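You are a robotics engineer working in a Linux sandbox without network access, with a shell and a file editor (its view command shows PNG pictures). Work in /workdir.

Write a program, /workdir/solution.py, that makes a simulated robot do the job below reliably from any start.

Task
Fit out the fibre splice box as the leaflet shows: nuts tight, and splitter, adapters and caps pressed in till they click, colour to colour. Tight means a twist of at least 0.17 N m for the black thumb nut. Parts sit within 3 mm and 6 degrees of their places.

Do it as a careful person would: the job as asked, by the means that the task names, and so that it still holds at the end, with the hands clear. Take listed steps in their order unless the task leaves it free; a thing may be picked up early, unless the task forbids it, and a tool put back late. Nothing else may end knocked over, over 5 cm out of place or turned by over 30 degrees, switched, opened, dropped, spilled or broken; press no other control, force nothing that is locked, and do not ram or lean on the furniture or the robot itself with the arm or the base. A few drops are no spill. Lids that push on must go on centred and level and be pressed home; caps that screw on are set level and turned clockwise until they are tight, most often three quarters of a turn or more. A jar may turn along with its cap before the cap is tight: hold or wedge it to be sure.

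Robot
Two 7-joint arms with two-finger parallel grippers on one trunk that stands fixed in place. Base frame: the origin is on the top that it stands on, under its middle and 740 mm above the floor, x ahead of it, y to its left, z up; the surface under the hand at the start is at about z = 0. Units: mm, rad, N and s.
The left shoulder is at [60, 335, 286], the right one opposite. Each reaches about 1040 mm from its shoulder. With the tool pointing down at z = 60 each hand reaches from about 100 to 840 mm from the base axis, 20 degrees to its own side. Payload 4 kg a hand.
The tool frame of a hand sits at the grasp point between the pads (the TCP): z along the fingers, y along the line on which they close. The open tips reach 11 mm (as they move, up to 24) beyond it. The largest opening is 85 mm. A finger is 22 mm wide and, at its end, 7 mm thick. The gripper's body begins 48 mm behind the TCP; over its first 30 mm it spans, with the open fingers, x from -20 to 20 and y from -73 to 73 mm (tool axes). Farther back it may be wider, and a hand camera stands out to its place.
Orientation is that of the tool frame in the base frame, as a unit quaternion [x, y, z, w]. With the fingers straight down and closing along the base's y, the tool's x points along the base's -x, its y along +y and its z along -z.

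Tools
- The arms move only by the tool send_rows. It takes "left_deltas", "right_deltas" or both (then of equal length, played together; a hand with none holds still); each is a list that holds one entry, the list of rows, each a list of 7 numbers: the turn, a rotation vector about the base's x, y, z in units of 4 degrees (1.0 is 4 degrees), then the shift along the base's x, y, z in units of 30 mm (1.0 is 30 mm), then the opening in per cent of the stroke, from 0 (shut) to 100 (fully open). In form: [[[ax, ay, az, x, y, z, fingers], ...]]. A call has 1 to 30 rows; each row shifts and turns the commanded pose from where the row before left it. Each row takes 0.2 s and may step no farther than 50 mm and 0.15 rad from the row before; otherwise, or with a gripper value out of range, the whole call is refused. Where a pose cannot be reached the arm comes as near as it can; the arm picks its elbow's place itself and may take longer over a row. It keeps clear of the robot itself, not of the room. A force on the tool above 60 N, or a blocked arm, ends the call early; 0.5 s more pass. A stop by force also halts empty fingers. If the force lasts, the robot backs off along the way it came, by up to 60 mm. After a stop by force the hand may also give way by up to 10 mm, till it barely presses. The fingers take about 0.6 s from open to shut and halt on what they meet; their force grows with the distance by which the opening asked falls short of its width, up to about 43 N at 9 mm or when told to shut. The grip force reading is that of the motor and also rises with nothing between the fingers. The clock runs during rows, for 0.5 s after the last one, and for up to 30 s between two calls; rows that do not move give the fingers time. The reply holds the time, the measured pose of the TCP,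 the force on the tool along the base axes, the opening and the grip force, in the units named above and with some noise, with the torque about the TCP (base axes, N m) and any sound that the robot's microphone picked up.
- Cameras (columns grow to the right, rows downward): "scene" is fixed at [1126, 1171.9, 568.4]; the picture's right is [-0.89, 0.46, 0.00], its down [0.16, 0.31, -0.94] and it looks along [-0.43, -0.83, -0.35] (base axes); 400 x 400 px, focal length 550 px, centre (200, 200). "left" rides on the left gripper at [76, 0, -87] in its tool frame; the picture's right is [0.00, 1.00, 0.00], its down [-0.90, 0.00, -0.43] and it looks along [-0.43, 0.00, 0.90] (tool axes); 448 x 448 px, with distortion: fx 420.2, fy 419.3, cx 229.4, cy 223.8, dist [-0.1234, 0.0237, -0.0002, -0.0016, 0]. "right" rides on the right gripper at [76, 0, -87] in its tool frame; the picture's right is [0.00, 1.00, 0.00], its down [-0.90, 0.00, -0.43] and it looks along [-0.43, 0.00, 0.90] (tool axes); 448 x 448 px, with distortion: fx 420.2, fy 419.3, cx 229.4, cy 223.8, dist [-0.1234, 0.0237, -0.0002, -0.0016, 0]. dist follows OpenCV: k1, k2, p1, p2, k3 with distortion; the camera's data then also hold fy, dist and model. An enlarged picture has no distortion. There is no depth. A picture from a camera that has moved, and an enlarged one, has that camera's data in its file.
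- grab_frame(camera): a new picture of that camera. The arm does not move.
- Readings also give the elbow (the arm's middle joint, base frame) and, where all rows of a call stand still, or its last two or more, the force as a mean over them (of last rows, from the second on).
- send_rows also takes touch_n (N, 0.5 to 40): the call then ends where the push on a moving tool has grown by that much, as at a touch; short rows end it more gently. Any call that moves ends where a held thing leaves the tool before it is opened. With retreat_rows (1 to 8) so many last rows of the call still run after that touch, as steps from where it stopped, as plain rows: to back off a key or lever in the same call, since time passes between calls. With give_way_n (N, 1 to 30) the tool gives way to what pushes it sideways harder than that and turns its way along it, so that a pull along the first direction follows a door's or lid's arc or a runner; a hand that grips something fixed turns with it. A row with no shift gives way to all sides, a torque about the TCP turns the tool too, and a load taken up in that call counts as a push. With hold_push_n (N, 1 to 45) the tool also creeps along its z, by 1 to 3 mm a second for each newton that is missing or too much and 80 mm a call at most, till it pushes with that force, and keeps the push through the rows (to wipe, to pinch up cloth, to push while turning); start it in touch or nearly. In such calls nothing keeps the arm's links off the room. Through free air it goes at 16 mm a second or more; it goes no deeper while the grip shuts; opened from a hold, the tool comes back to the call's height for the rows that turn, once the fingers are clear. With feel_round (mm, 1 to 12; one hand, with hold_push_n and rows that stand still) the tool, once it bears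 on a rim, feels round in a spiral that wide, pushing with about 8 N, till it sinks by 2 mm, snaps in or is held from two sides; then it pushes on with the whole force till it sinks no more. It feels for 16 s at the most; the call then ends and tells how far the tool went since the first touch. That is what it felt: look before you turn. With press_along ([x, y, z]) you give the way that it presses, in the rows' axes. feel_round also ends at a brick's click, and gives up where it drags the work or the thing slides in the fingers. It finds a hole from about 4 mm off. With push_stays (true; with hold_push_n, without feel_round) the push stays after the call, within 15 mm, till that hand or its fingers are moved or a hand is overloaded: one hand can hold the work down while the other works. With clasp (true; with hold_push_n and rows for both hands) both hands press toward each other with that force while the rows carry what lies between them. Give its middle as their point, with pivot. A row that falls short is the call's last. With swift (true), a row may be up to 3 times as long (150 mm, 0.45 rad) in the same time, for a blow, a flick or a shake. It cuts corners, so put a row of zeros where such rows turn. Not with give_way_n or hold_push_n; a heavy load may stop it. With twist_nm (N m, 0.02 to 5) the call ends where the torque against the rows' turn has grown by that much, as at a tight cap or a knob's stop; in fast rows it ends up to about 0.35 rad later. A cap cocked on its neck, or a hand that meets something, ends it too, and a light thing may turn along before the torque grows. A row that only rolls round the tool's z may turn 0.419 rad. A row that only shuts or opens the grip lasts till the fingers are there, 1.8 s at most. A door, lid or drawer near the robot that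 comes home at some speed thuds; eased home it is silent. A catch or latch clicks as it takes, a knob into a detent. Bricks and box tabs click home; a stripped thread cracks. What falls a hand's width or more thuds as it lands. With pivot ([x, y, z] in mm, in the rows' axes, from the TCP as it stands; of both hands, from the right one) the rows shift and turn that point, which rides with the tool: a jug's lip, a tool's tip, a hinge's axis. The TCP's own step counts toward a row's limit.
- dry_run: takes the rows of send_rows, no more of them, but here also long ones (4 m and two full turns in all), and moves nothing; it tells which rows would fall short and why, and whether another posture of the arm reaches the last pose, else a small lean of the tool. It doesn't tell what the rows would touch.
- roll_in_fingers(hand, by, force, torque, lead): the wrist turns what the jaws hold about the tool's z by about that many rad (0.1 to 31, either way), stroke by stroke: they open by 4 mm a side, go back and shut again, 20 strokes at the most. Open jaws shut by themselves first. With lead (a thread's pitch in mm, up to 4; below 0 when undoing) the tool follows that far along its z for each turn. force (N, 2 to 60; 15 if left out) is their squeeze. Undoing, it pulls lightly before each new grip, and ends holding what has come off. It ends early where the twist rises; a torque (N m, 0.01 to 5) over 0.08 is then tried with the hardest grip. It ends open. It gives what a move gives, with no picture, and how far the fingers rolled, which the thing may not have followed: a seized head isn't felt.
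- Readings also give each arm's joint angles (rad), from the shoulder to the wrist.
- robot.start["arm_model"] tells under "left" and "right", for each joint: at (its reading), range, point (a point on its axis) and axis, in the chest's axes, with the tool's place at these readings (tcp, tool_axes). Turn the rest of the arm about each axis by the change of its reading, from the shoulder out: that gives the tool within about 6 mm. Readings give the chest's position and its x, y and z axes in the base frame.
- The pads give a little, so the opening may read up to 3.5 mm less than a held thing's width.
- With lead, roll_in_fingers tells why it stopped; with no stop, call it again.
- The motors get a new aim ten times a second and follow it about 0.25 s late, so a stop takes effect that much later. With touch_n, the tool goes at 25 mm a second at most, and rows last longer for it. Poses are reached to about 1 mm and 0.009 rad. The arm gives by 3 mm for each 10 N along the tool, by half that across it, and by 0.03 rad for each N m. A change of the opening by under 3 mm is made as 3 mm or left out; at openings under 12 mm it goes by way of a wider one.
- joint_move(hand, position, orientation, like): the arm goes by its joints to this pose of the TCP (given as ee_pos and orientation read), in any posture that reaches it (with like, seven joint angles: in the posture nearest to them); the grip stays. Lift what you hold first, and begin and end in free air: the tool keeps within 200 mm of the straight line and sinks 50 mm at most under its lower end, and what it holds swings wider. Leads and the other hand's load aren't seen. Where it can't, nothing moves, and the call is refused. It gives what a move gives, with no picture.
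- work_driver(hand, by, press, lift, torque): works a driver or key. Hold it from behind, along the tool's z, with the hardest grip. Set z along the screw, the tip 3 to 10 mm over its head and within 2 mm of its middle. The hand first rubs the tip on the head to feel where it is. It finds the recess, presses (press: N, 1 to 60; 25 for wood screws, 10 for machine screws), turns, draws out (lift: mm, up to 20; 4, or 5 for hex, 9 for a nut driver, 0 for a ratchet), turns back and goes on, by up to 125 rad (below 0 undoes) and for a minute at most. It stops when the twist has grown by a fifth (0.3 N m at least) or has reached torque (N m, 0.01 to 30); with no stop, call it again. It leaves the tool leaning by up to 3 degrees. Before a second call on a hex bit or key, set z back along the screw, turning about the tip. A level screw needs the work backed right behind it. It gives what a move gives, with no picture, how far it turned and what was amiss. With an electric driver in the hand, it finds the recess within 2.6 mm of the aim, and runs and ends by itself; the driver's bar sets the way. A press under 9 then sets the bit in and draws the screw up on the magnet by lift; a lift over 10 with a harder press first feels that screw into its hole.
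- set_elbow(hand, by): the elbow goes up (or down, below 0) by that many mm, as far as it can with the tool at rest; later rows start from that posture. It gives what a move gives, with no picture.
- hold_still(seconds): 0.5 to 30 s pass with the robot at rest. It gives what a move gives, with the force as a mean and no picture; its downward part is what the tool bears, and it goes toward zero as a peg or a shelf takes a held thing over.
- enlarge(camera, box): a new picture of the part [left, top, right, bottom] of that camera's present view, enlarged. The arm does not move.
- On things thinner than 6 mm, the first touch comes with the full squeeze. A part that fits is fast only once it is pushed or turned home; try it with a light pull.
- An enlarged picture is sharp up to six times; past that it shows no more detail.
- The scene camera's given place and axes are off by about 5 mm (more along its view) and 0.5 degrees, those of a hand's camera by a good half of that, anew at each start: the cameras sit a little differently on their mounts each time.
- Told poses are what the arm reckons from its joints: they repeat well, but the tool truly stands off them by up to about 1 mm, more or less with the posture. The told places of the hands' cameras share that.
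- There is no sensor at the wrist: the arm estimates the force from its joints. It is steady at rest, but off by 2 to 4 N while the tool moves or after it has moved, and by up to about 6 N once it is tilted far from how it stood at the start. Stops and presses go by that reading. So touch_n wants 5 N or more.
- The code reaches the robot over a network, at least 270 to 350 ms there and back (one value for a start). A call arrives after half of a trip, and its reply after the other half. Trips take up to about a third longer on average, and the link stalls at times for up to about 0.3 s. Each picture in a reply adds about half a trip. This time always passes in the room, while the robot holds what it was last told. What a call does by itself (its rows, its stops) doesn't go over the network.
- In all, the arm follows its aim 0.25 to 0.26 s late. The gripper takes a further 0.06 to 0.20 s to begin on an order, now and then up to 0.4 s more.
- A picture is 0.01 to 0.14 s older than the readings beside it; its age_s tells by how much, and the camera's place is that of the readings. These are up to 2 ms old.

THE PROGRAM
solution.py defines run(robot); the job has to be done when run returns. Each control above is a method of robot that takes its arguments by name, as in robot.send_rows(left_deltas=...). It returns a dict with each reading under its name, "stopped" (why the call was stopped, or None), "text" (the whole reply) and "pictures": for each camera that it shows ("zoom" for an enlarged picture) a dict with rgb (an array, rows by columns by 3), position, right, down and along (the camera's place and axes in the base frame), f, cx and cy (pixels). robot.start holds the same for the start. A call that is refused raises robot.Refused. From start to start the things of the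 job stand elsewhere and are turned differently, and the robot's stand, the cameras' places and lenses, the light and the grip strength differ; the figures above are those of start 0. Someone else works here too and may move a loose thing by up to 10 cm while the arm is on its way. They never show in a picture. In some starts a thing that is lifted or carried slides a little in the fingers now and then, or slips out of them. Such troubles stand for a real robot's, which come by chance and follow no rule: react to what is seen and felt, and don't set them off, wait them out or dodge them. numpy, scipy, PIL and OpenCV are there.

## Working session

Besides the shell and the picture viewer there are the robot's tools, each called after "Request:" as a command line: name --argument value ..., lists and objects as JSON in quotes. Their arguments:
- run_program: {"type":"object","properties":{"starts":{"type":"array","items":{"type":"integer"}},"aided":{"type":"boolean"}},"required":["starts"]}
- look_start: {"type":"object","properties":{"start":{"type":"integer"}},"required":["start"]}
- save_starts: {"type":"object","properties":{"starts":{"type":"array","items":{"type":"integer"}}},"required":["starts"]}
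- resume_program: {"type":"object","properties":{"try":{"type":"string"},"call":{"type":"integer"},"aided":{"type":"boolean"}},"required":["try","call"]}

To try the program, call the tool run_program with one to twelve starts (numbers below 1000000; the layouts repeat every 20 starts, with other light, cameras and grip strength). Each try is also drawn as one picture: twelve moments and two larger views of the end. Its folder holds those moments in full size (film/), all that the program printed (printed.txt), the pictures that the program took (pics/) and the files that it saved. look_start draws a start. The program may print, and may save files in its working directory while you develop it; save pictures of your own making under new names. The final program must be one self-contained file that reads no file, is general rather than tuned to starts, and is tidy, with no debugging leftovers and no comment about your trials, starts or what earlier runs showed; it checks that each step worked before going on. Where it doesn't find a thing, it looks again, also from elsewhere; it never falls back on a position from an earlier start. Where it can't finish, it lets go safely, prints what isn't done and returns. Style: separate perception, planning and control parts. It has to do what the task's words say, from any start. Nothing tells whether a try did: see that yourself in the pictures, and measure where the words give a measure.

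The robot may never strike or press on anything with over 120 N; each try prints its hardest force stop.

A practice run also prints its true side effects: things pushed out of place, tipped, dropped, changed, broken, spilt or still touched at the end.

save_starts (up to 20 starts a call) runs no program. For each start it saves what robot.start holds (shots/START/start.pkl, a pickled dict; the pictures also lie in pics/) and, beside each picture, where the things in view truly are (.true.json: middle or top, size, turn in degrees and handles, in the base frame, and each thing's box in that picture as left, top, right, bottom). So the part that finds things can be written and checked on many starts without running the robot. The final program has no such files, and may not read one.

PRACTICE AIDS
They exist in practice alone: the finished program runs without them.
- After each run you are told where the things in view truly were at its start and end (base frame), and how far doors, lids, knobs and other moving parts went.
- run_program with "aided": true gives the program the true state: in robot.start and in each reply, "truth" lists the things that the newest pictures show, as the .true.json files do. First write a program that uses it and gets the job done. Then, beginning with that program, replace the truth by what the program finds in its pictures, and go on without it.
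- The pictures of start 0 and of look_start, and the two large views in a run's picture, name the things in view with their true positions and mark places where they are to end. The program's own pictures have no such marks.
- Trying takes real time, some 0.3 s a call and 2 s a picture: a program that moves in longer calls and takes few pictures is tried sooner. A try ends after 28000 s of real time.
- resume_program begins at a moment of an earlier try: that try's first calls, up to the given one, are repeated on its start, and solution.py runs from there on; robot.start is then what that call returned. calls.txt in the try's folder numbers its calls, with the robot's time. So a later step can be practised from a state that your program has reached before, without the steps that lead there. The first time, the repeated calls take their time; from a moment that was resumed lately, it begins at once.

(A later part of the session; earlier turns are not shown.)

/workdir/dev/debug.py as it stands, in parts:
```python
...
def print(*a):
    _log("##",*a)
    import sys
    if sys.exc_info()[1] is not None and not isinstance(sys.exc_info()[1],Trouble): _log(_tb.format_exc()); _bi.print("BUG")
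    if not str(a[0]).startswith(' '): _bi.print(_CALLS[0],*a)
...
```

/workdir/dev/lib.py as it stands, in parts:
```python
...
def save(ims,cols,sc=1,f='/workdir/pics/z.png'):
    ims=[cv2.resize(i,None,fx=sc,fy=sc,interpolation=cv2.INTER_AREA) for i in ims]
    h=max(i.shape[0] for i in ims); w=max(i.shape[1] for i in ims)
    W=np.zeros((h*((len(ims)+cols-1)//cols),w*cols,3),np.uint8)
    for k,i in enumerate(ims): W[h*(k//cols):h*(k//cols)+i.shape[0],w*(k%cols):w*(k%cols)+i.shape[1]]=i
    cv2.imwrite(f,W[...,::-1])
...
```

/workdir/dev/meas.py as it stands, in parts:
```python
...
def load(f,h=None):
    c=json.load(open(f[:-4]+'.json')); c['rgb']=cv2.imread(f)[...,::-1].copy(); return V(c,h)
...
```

View /workdir/runs/048_start274/film.png

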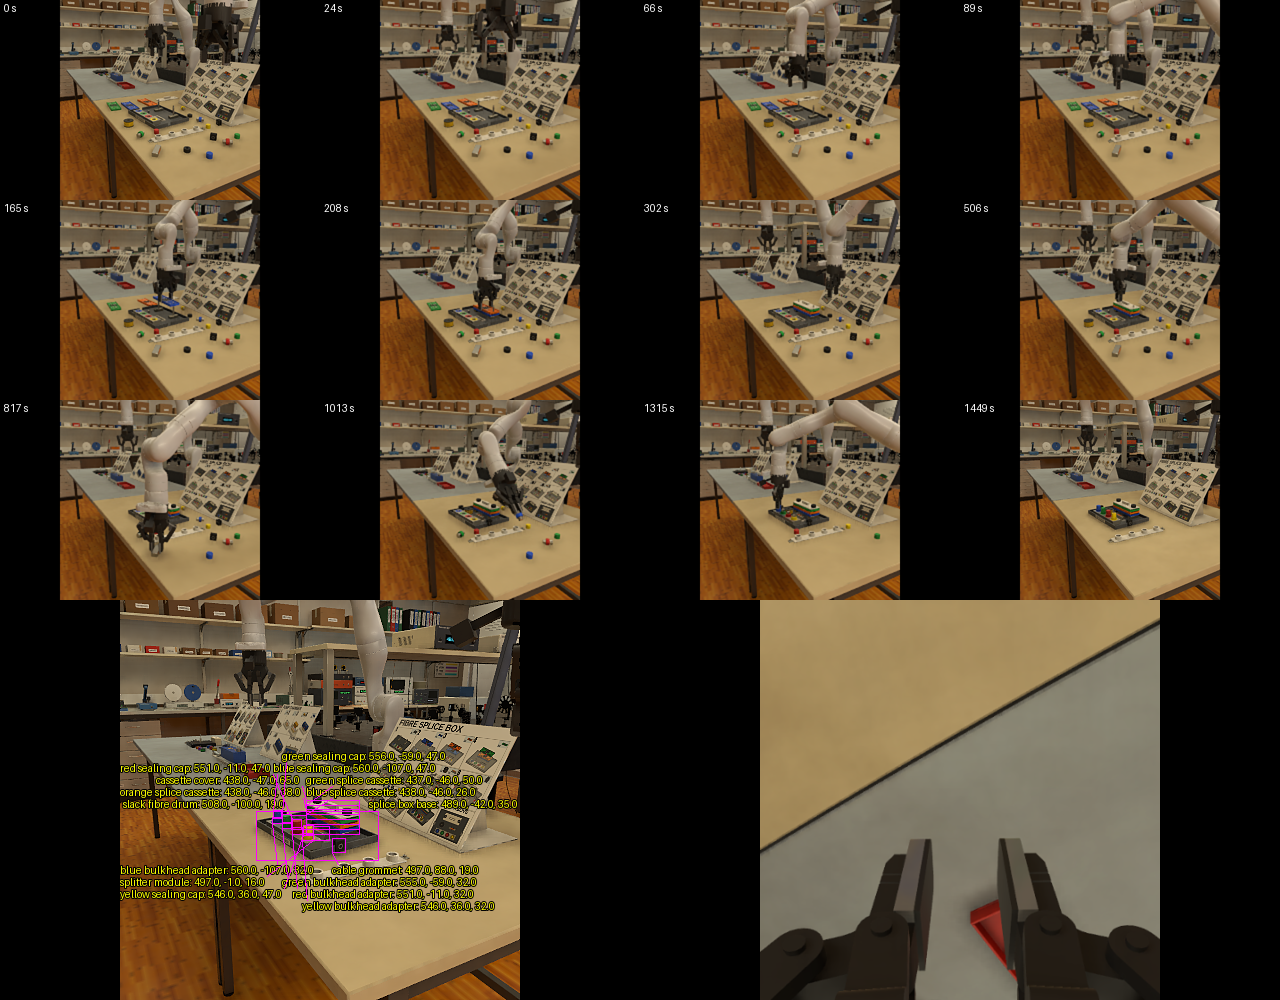

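View /workdir/runs/048_start275/film.png

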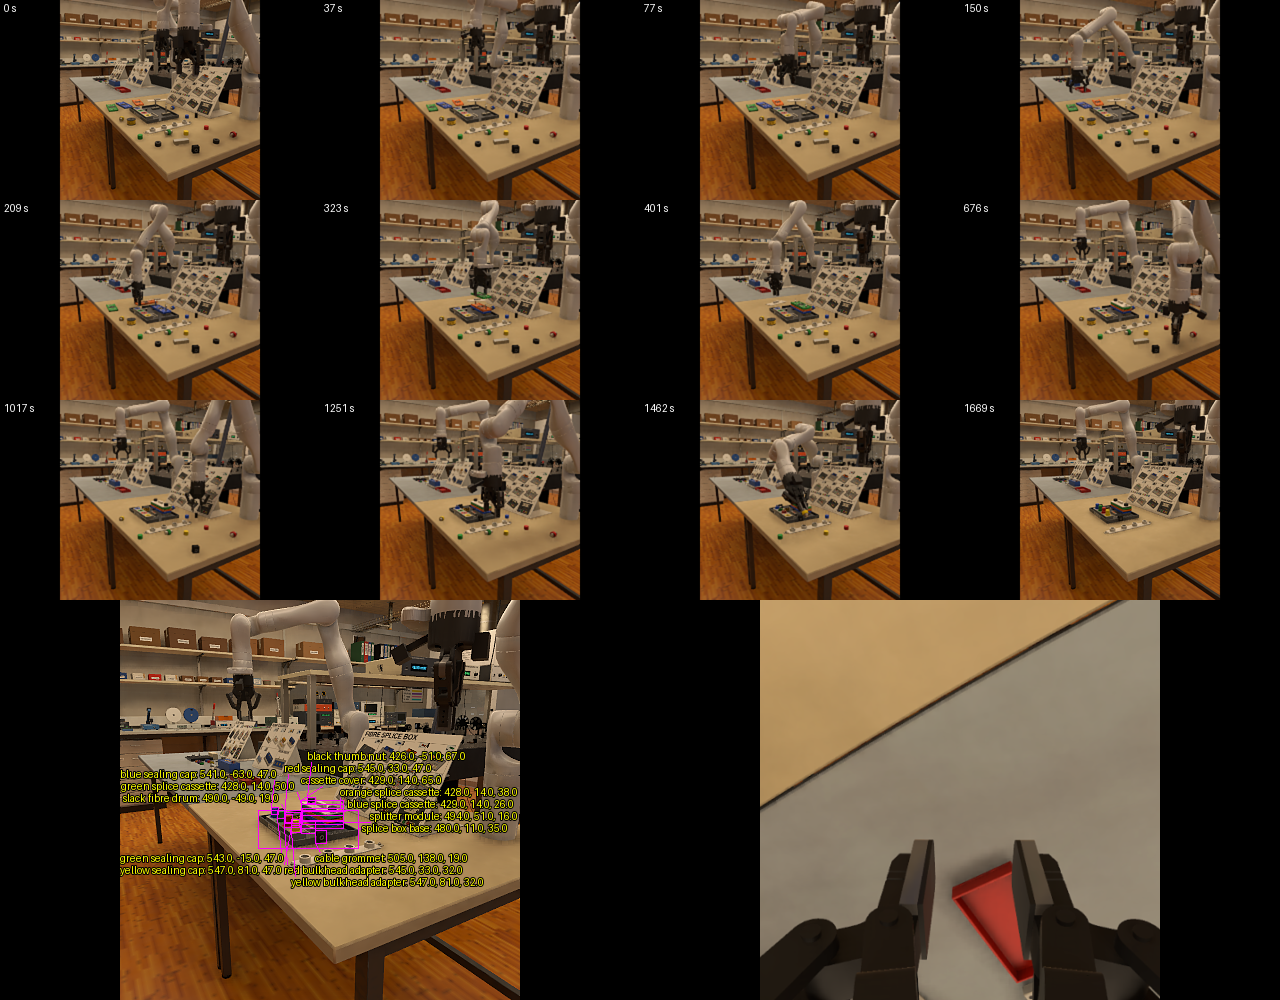

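View /workdir/runs/048_start278/film.png

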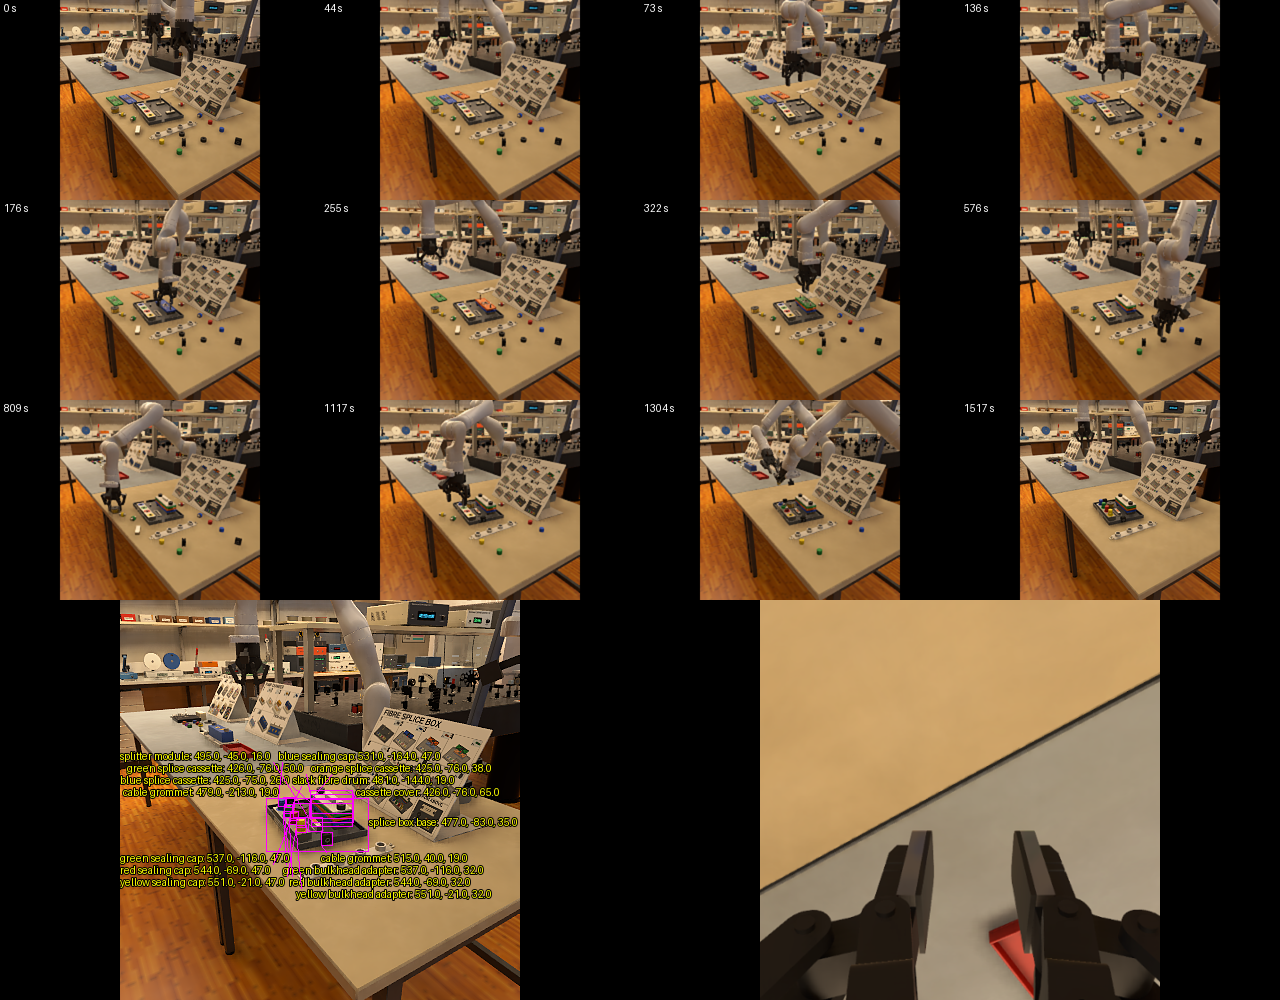

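View /workdir/runs/048_start281/film.png

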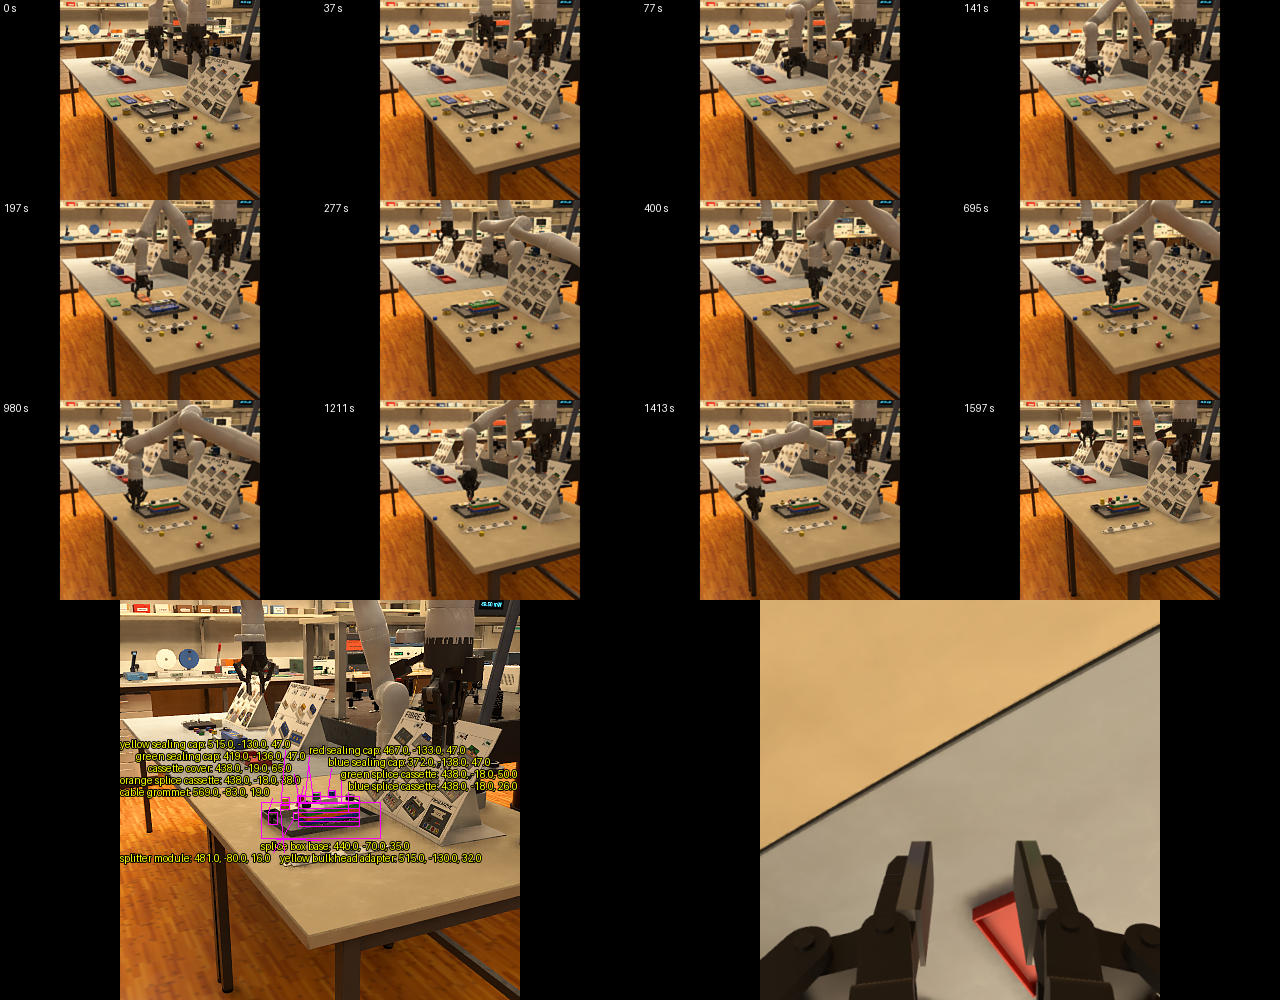

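```bash
cd /workdir && python3 - <<'E'
import glob,os,re
from PIL import Image, ImageDraw
for name,ss in (("a",range(271,277)),("b",range(277,283))):
    W=620
    sheet=Image.new("RGB",(W*3,W*2))
    for i,s in enumerate(ss):
        fs=sorted(glob.glob(f"runs/048_start{s}/pics/*_zoom.png"),key=lambda f:int(re.match(r"\d+",os.path.basename(f)).group()))
        im=Image.open(fs[-1]).convert("RGB"); print(s,fs[-1],im.size)
        im.thumbnail((W,W)) if max(im.size)>W else None
        if max(im.size)<W: im=im.resize((W,int(W*im.size[1]/im.size[0])),Image.LANCZOS)
        ImageDraw.Draw(im).text((5,5),str(s),fill=(255,0,255))
        sheet.paste(im,((i%3)*W,(i//3)*W))
    sheet.save(f"/tmp/end_{name}.png")
E
```

```text
271 runs/048_start271/pics/796_zoom.png (448, 448)
272 runs/048_start272/pics/811_zoom.png (448, 448)
273 runs/048_start273/pics/832_zoom.png (448, 448)
274 runs/048_start274/pics/762_zoom.png (448, 448)
275 runs/048_start275/pics/876_zoom.png (448, 448)
276 runs/048_start276/pics/854_zoom.png (448, 448)
277 runs/048_start277/pics/765_zoom.png (448, 448)
278 runs/048_start278/pics/800_zoom.png (448, 448)
279 runs/048_start279/pics/805_zoom.png (448, 448)
280 runs/048_start280/pics/776_zoom.png (448, 448)
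281 runs/048_start281/pics/821_zoom.png (448, 448)
282 runs/048_start282/pics/811_zoom.png (448, 448)
```

View /tmp/end_a.png

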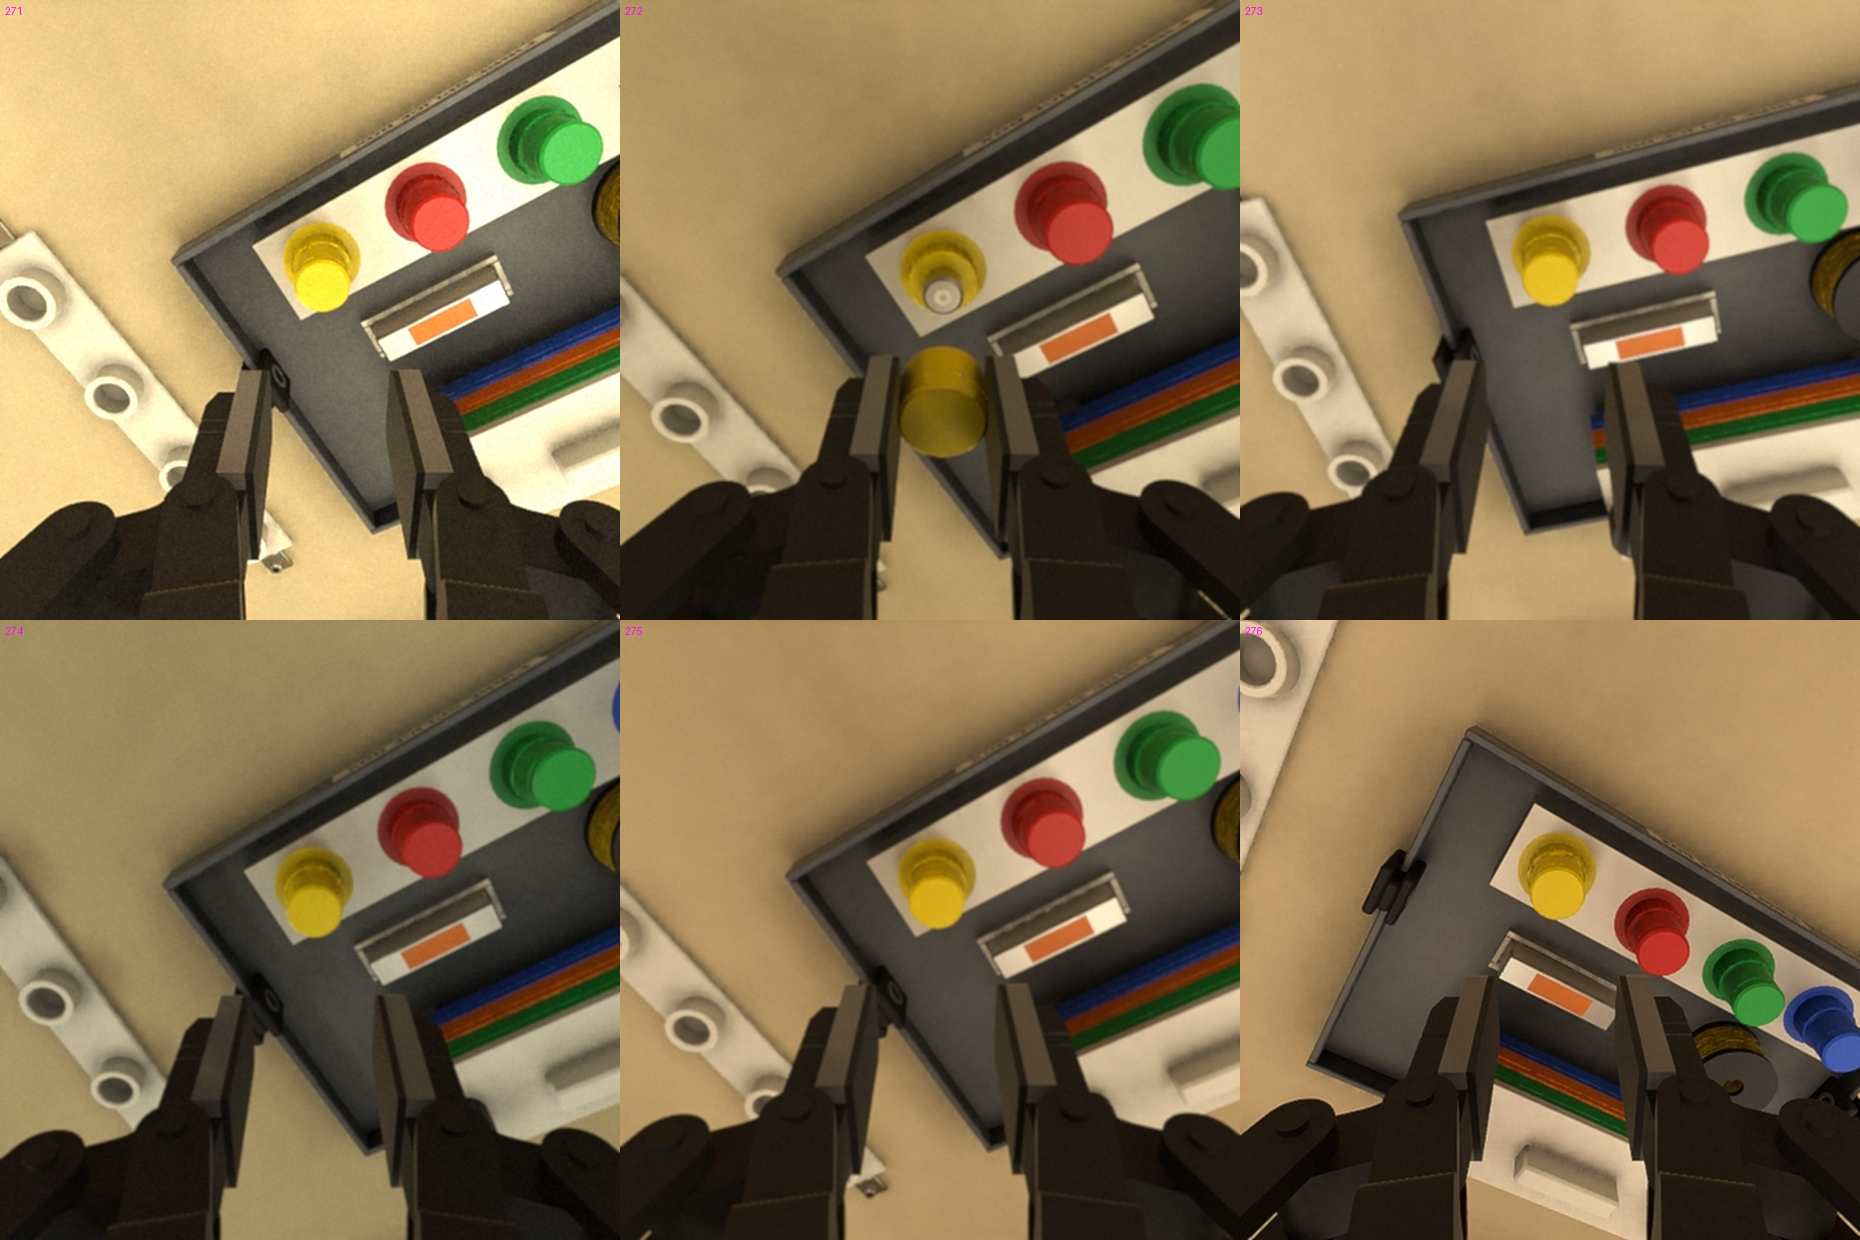

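View /tmp/end_b.png

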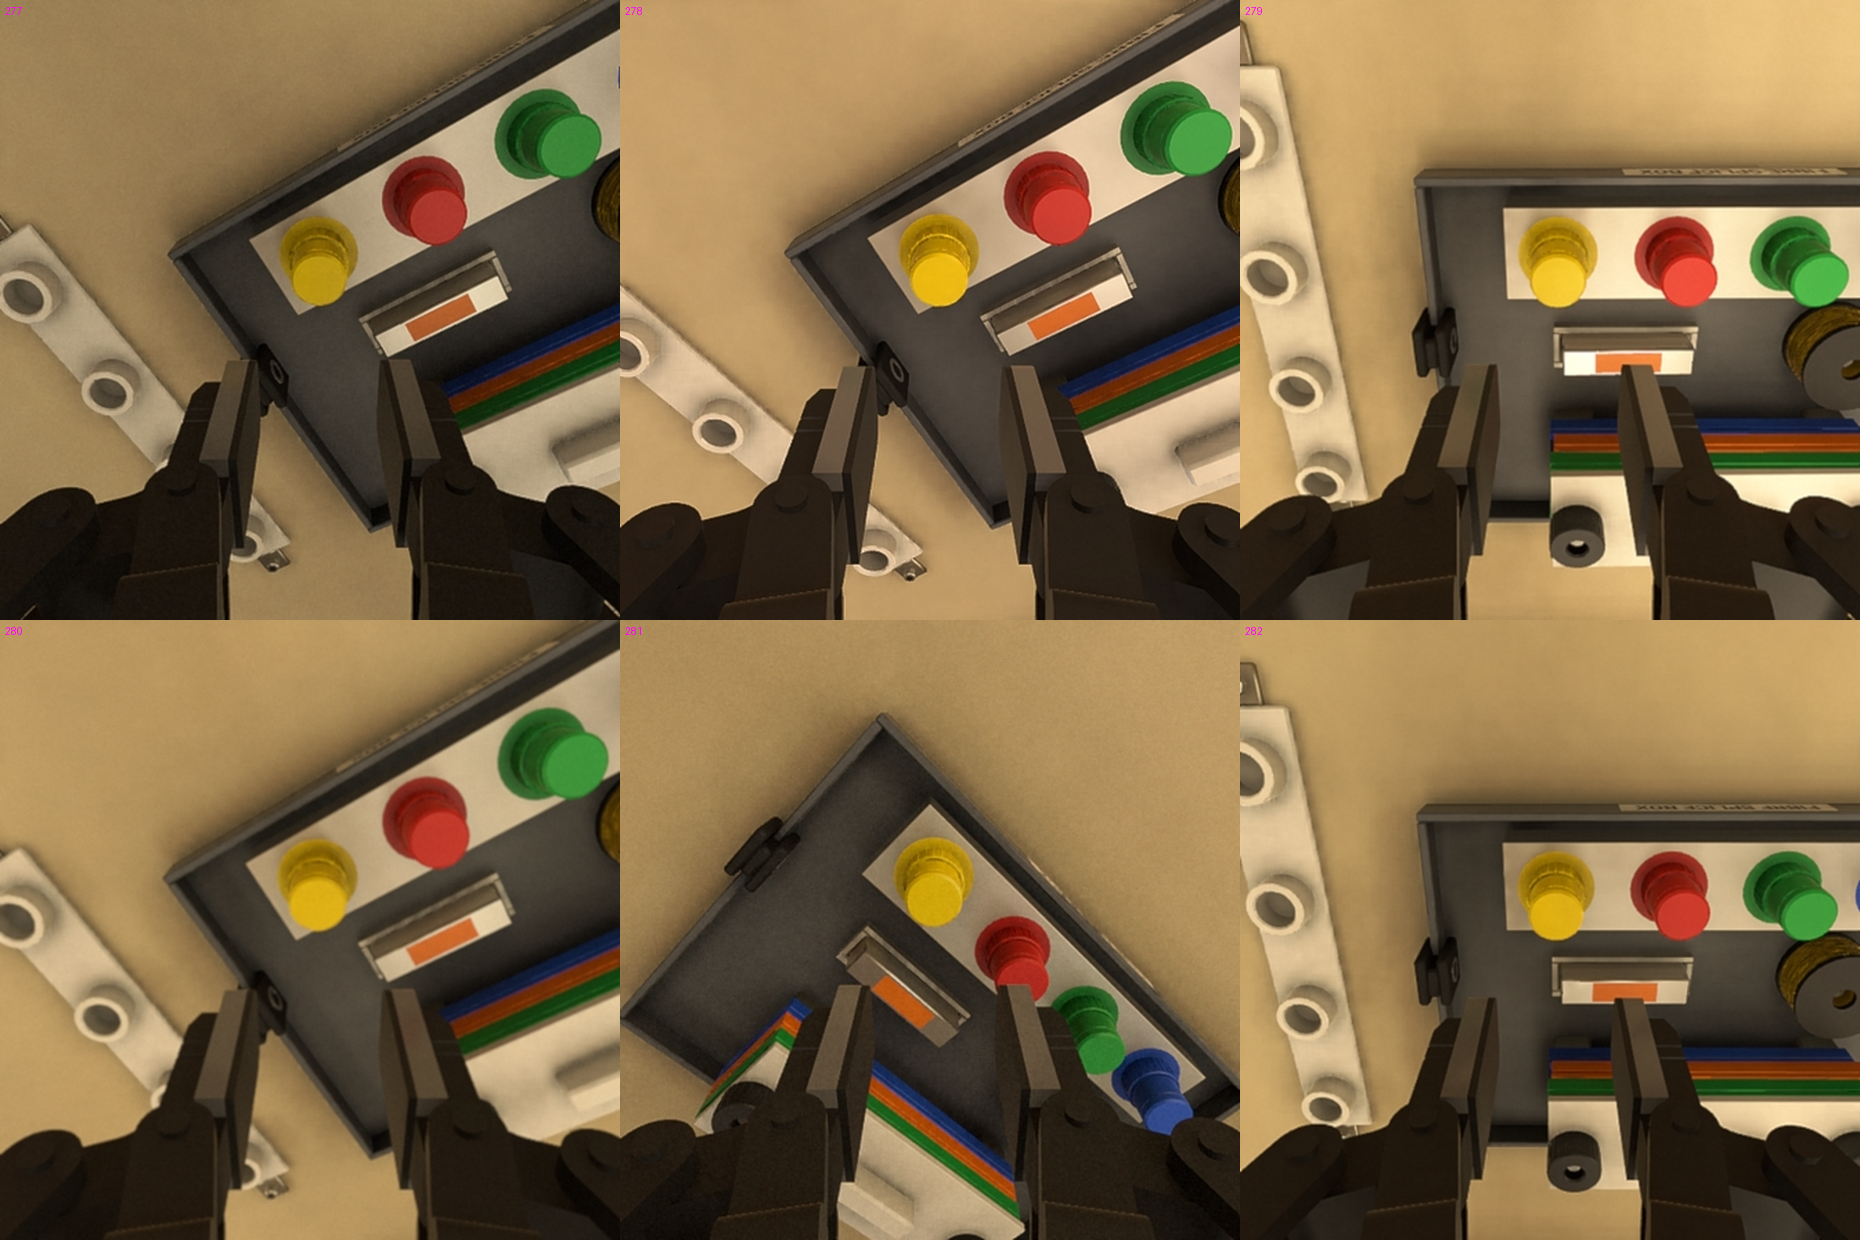

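```bash
cd /workdir && tail -22 runs/048_start272/calls.txt | cut -c1-220; for s in 271 272 273 275; do ls runs/048_start$s/pics/*.png | wc -l; done; cat runs/048_start272/printed.txt; tail -22 runs/048_start271/calls.txt | cut -c1-220; cat runs/048_start274/pics/762_zoom.json
```

```text
763 1551.7 s send_rows
764 1553.0 s send_rows
765 1554.2 s send_rows
766 1556.1 s send_rows
767 1557.8 s send_rows
768 1559.3 s send_rows
769 1563.7 s send_rows
770 1564.9 s send_rows
771 1566.2 s send_rows
772 1567.5 s send_rows
773 1568.8 s send_rows
774 1570.1 s send_rows
775 1571.4 s send_rows
776 1572.9 s send_rows
777 1573.3 s dry_run
778 1574.6 s send_rows
779 1575.0 s dry_run
780 1575.4 s dry_run
781 1579.1 s send_rows
782 1579.5 s dry_run
783 1579.8 s dry_run
784 1581.3 s send_rows
148
153
154
167
The splice box is fitted out.
729 1480.3 s enlarge
730 1482.3 s send_rows
731 1482.7 s dry_run
732 1489.0 s send_rows
733 1489.4 s enlarge
734 1490.1 s enlarge
735 1491.8 s send_rows
736 1495.0 s send_rows
737 1496.3 s send_rows
738 1497.5 s send_rows
739 1498.8 s send_rows
740 1500.0 s send_rows
741 1501.8 s send_rows
742 1502.1 s dry_run
743 1504.0 s send_rows
744 1504.4 s enlarge
745 1505.1 s dry_run
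746 1505.5 s dry_run
747 1509.2 s send_rows
748 1509.6 s dry_run
749 1509.9 s dry_run
750 1511.5 s send_rows
{"position": [618.5, 5.8, 236.7], "right": [-0.4073, -0.9133, 0.0084], "down": [-0.8198, 0.3697, 0.4373], "along": [-0.4024, 0.1712, -0.8993], "f": 389.3, "cx": 228.7, "cy": 223.6, "age_s": 0.033}
```

View /workdir/runs/048_start272/film.png

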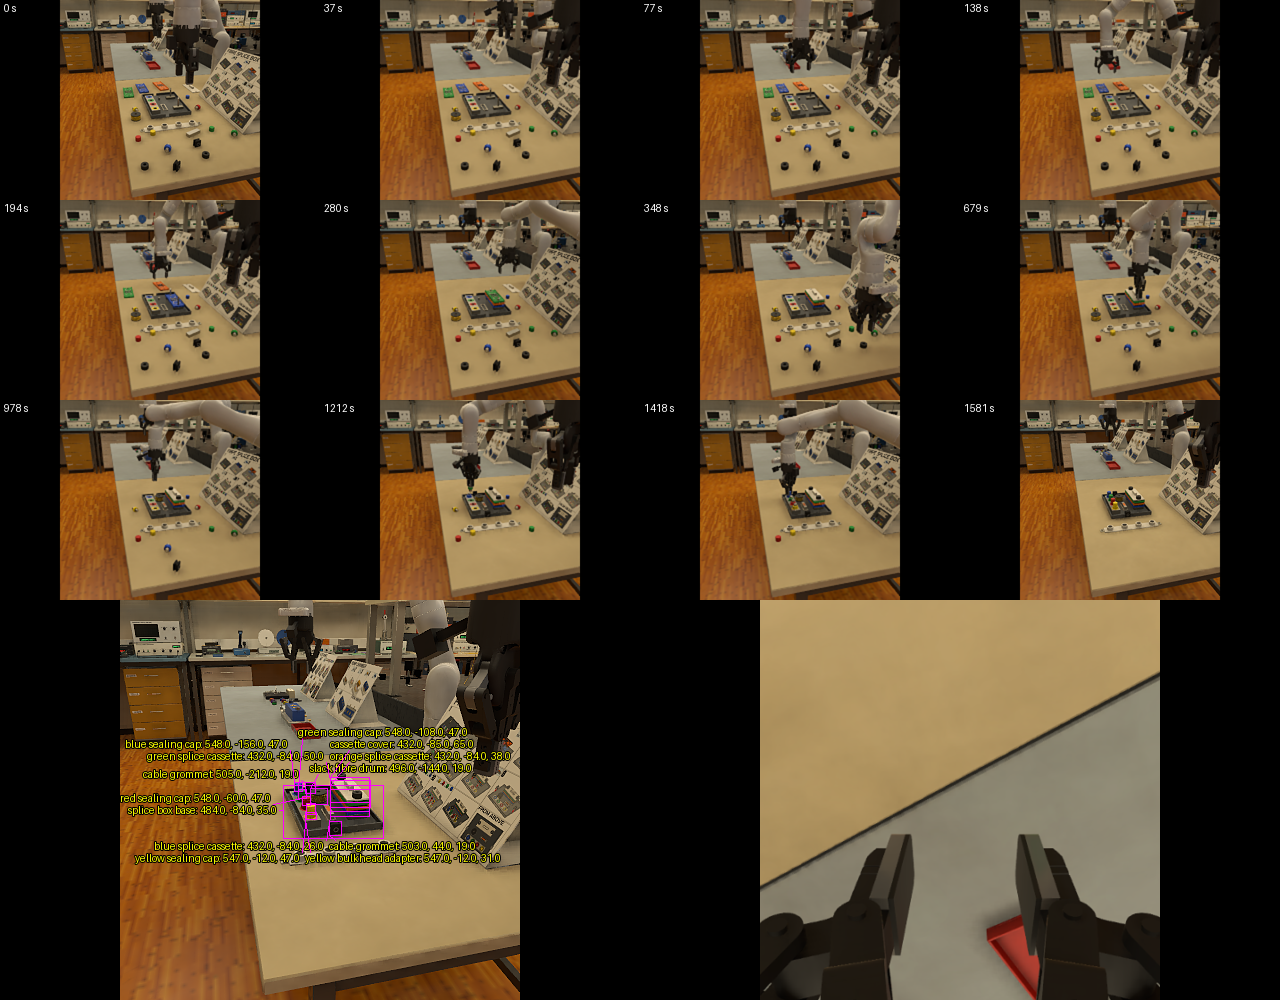

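```bash
cd /workdir && python3 - <<'E'
import glob,os,re,json,numpy as np
from PIL import Image, ImageDraw
# blue cap and yellow cap positions from the end truth
T={274:((560,-107),(546,36)),275:((541,-63),(547,81)),278:((531,-164),(551,-21)),281:((372,-138),(515,-130))}
C={274:(489,-42),275:(480,11),278:(477,-83),281:(440,-70)}
W=700
sheet=Image.new("RGB",(W*2,W*2))
for i,(s,(b,y)) in enumerate(T.items()):
    b,y,c=map(np.array,(b,y,C[s])); u=(b-y)/np.linalg.norm(b-y); v=((b+y)/2-c); v/=np.linalg.norm(v)
    pts=[np.r_[c+128*u+20*v,25],np.r_[b,40],np.r_[c+60*u+12*v,30]]
    fs=sorted(glob.glob(f"runs/048_start{s}/pics/*_zoom.png"),key=lambda f:-int(re.match(r"\d+",os.path.basename(f)).group()))
    for f in fs:
        j=json.load(open(f[:-4]+".json")); ok=True
        for p in pts:
            d=p-np.array(j["position"]); z=d@j["along"]
            x=j["cx"]+j["f"]*(d@j["right"])/z; yy=j["cy"]+j["f"]*(d@j["down"])/z
            ok&= z>0 and 25<x<425 and 20<yy<315
        if ok: break
    print(s,f)
    im=Image.open(f).convert("RGB").resize((W,W),Image.LANCZOS)
    im=im.point(lambda q:int(255*(q/255)**0.7))
    ImageDraw.Draw(im).text((5,5),str(s),fill=(255,0,255))
    sheet.paste(im,((i%2)*W,(i//2)*W))
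sheet.save("/tmp/end_c.png")
E
```

```text
274 runs/048_start274/pics/669_zoom.png
275 runs/048_start275/pics/780_zoom.png
278 runs/048_start278/pics/703_zoom.png
281 runs/048_start281/pics/752_zoom.png
```

View /tmp/end_c.png

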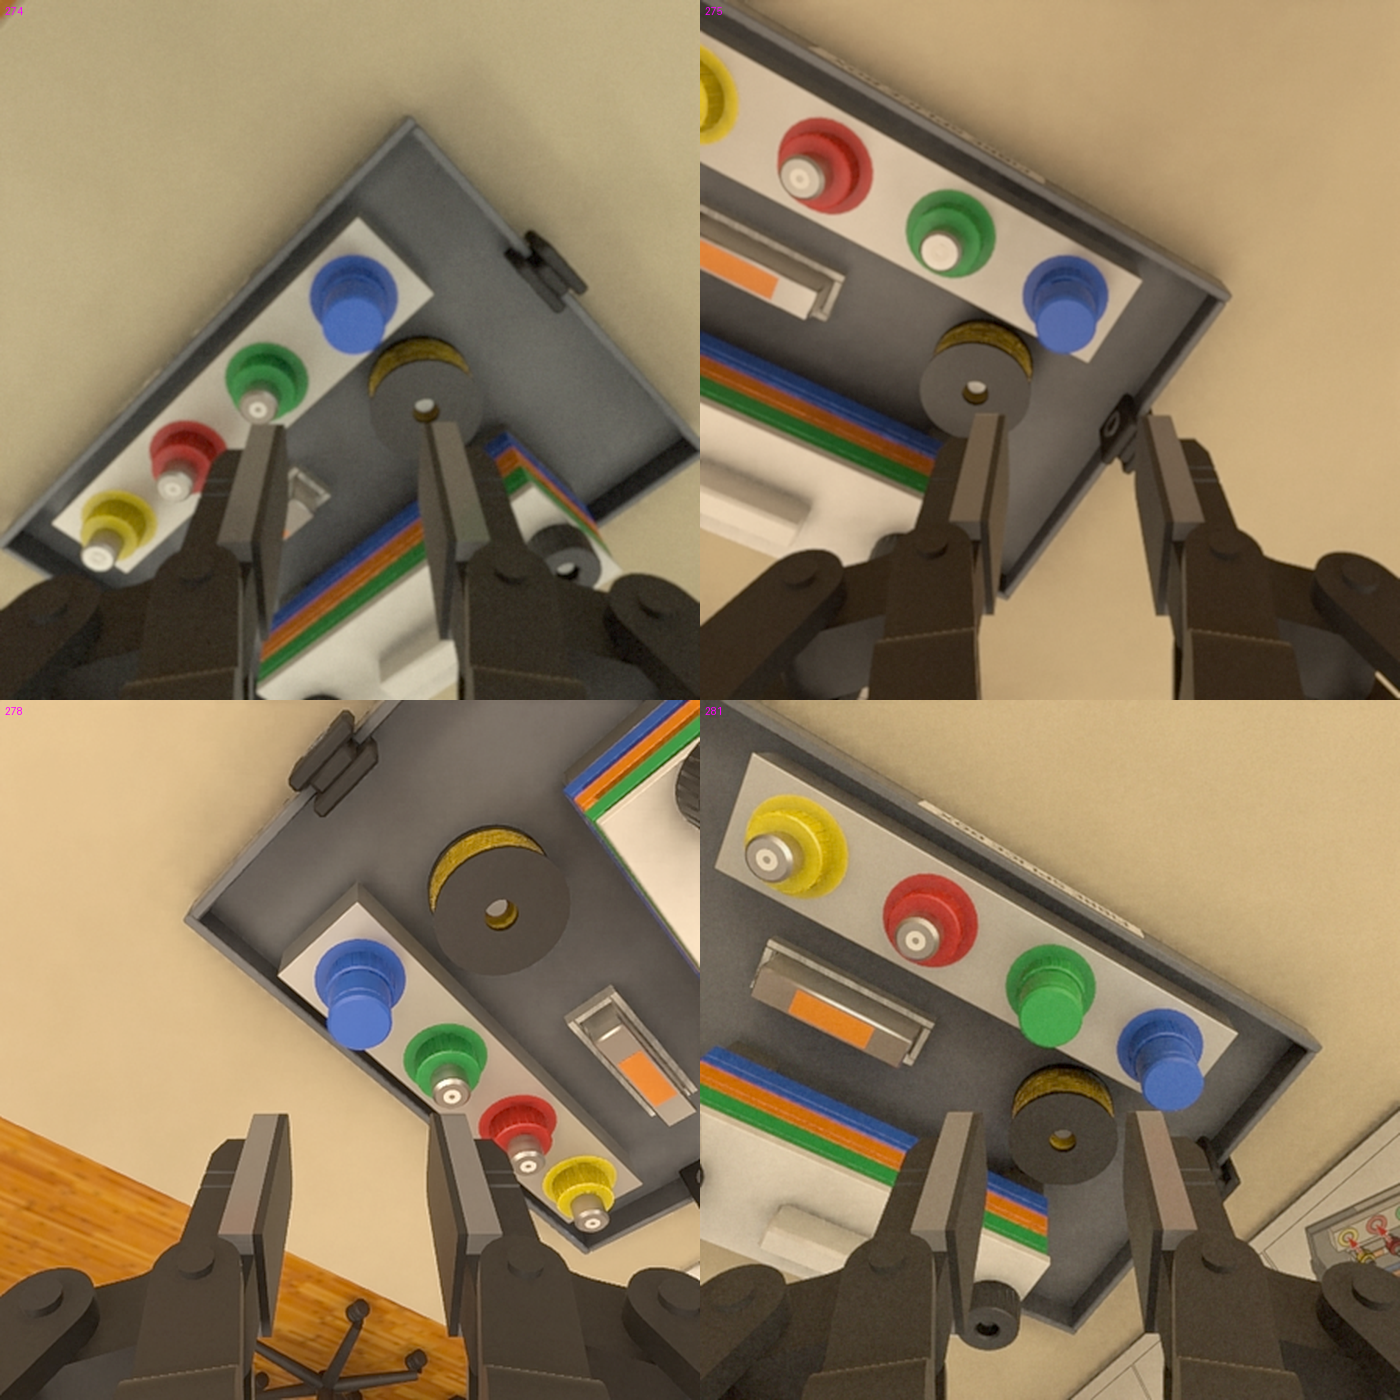

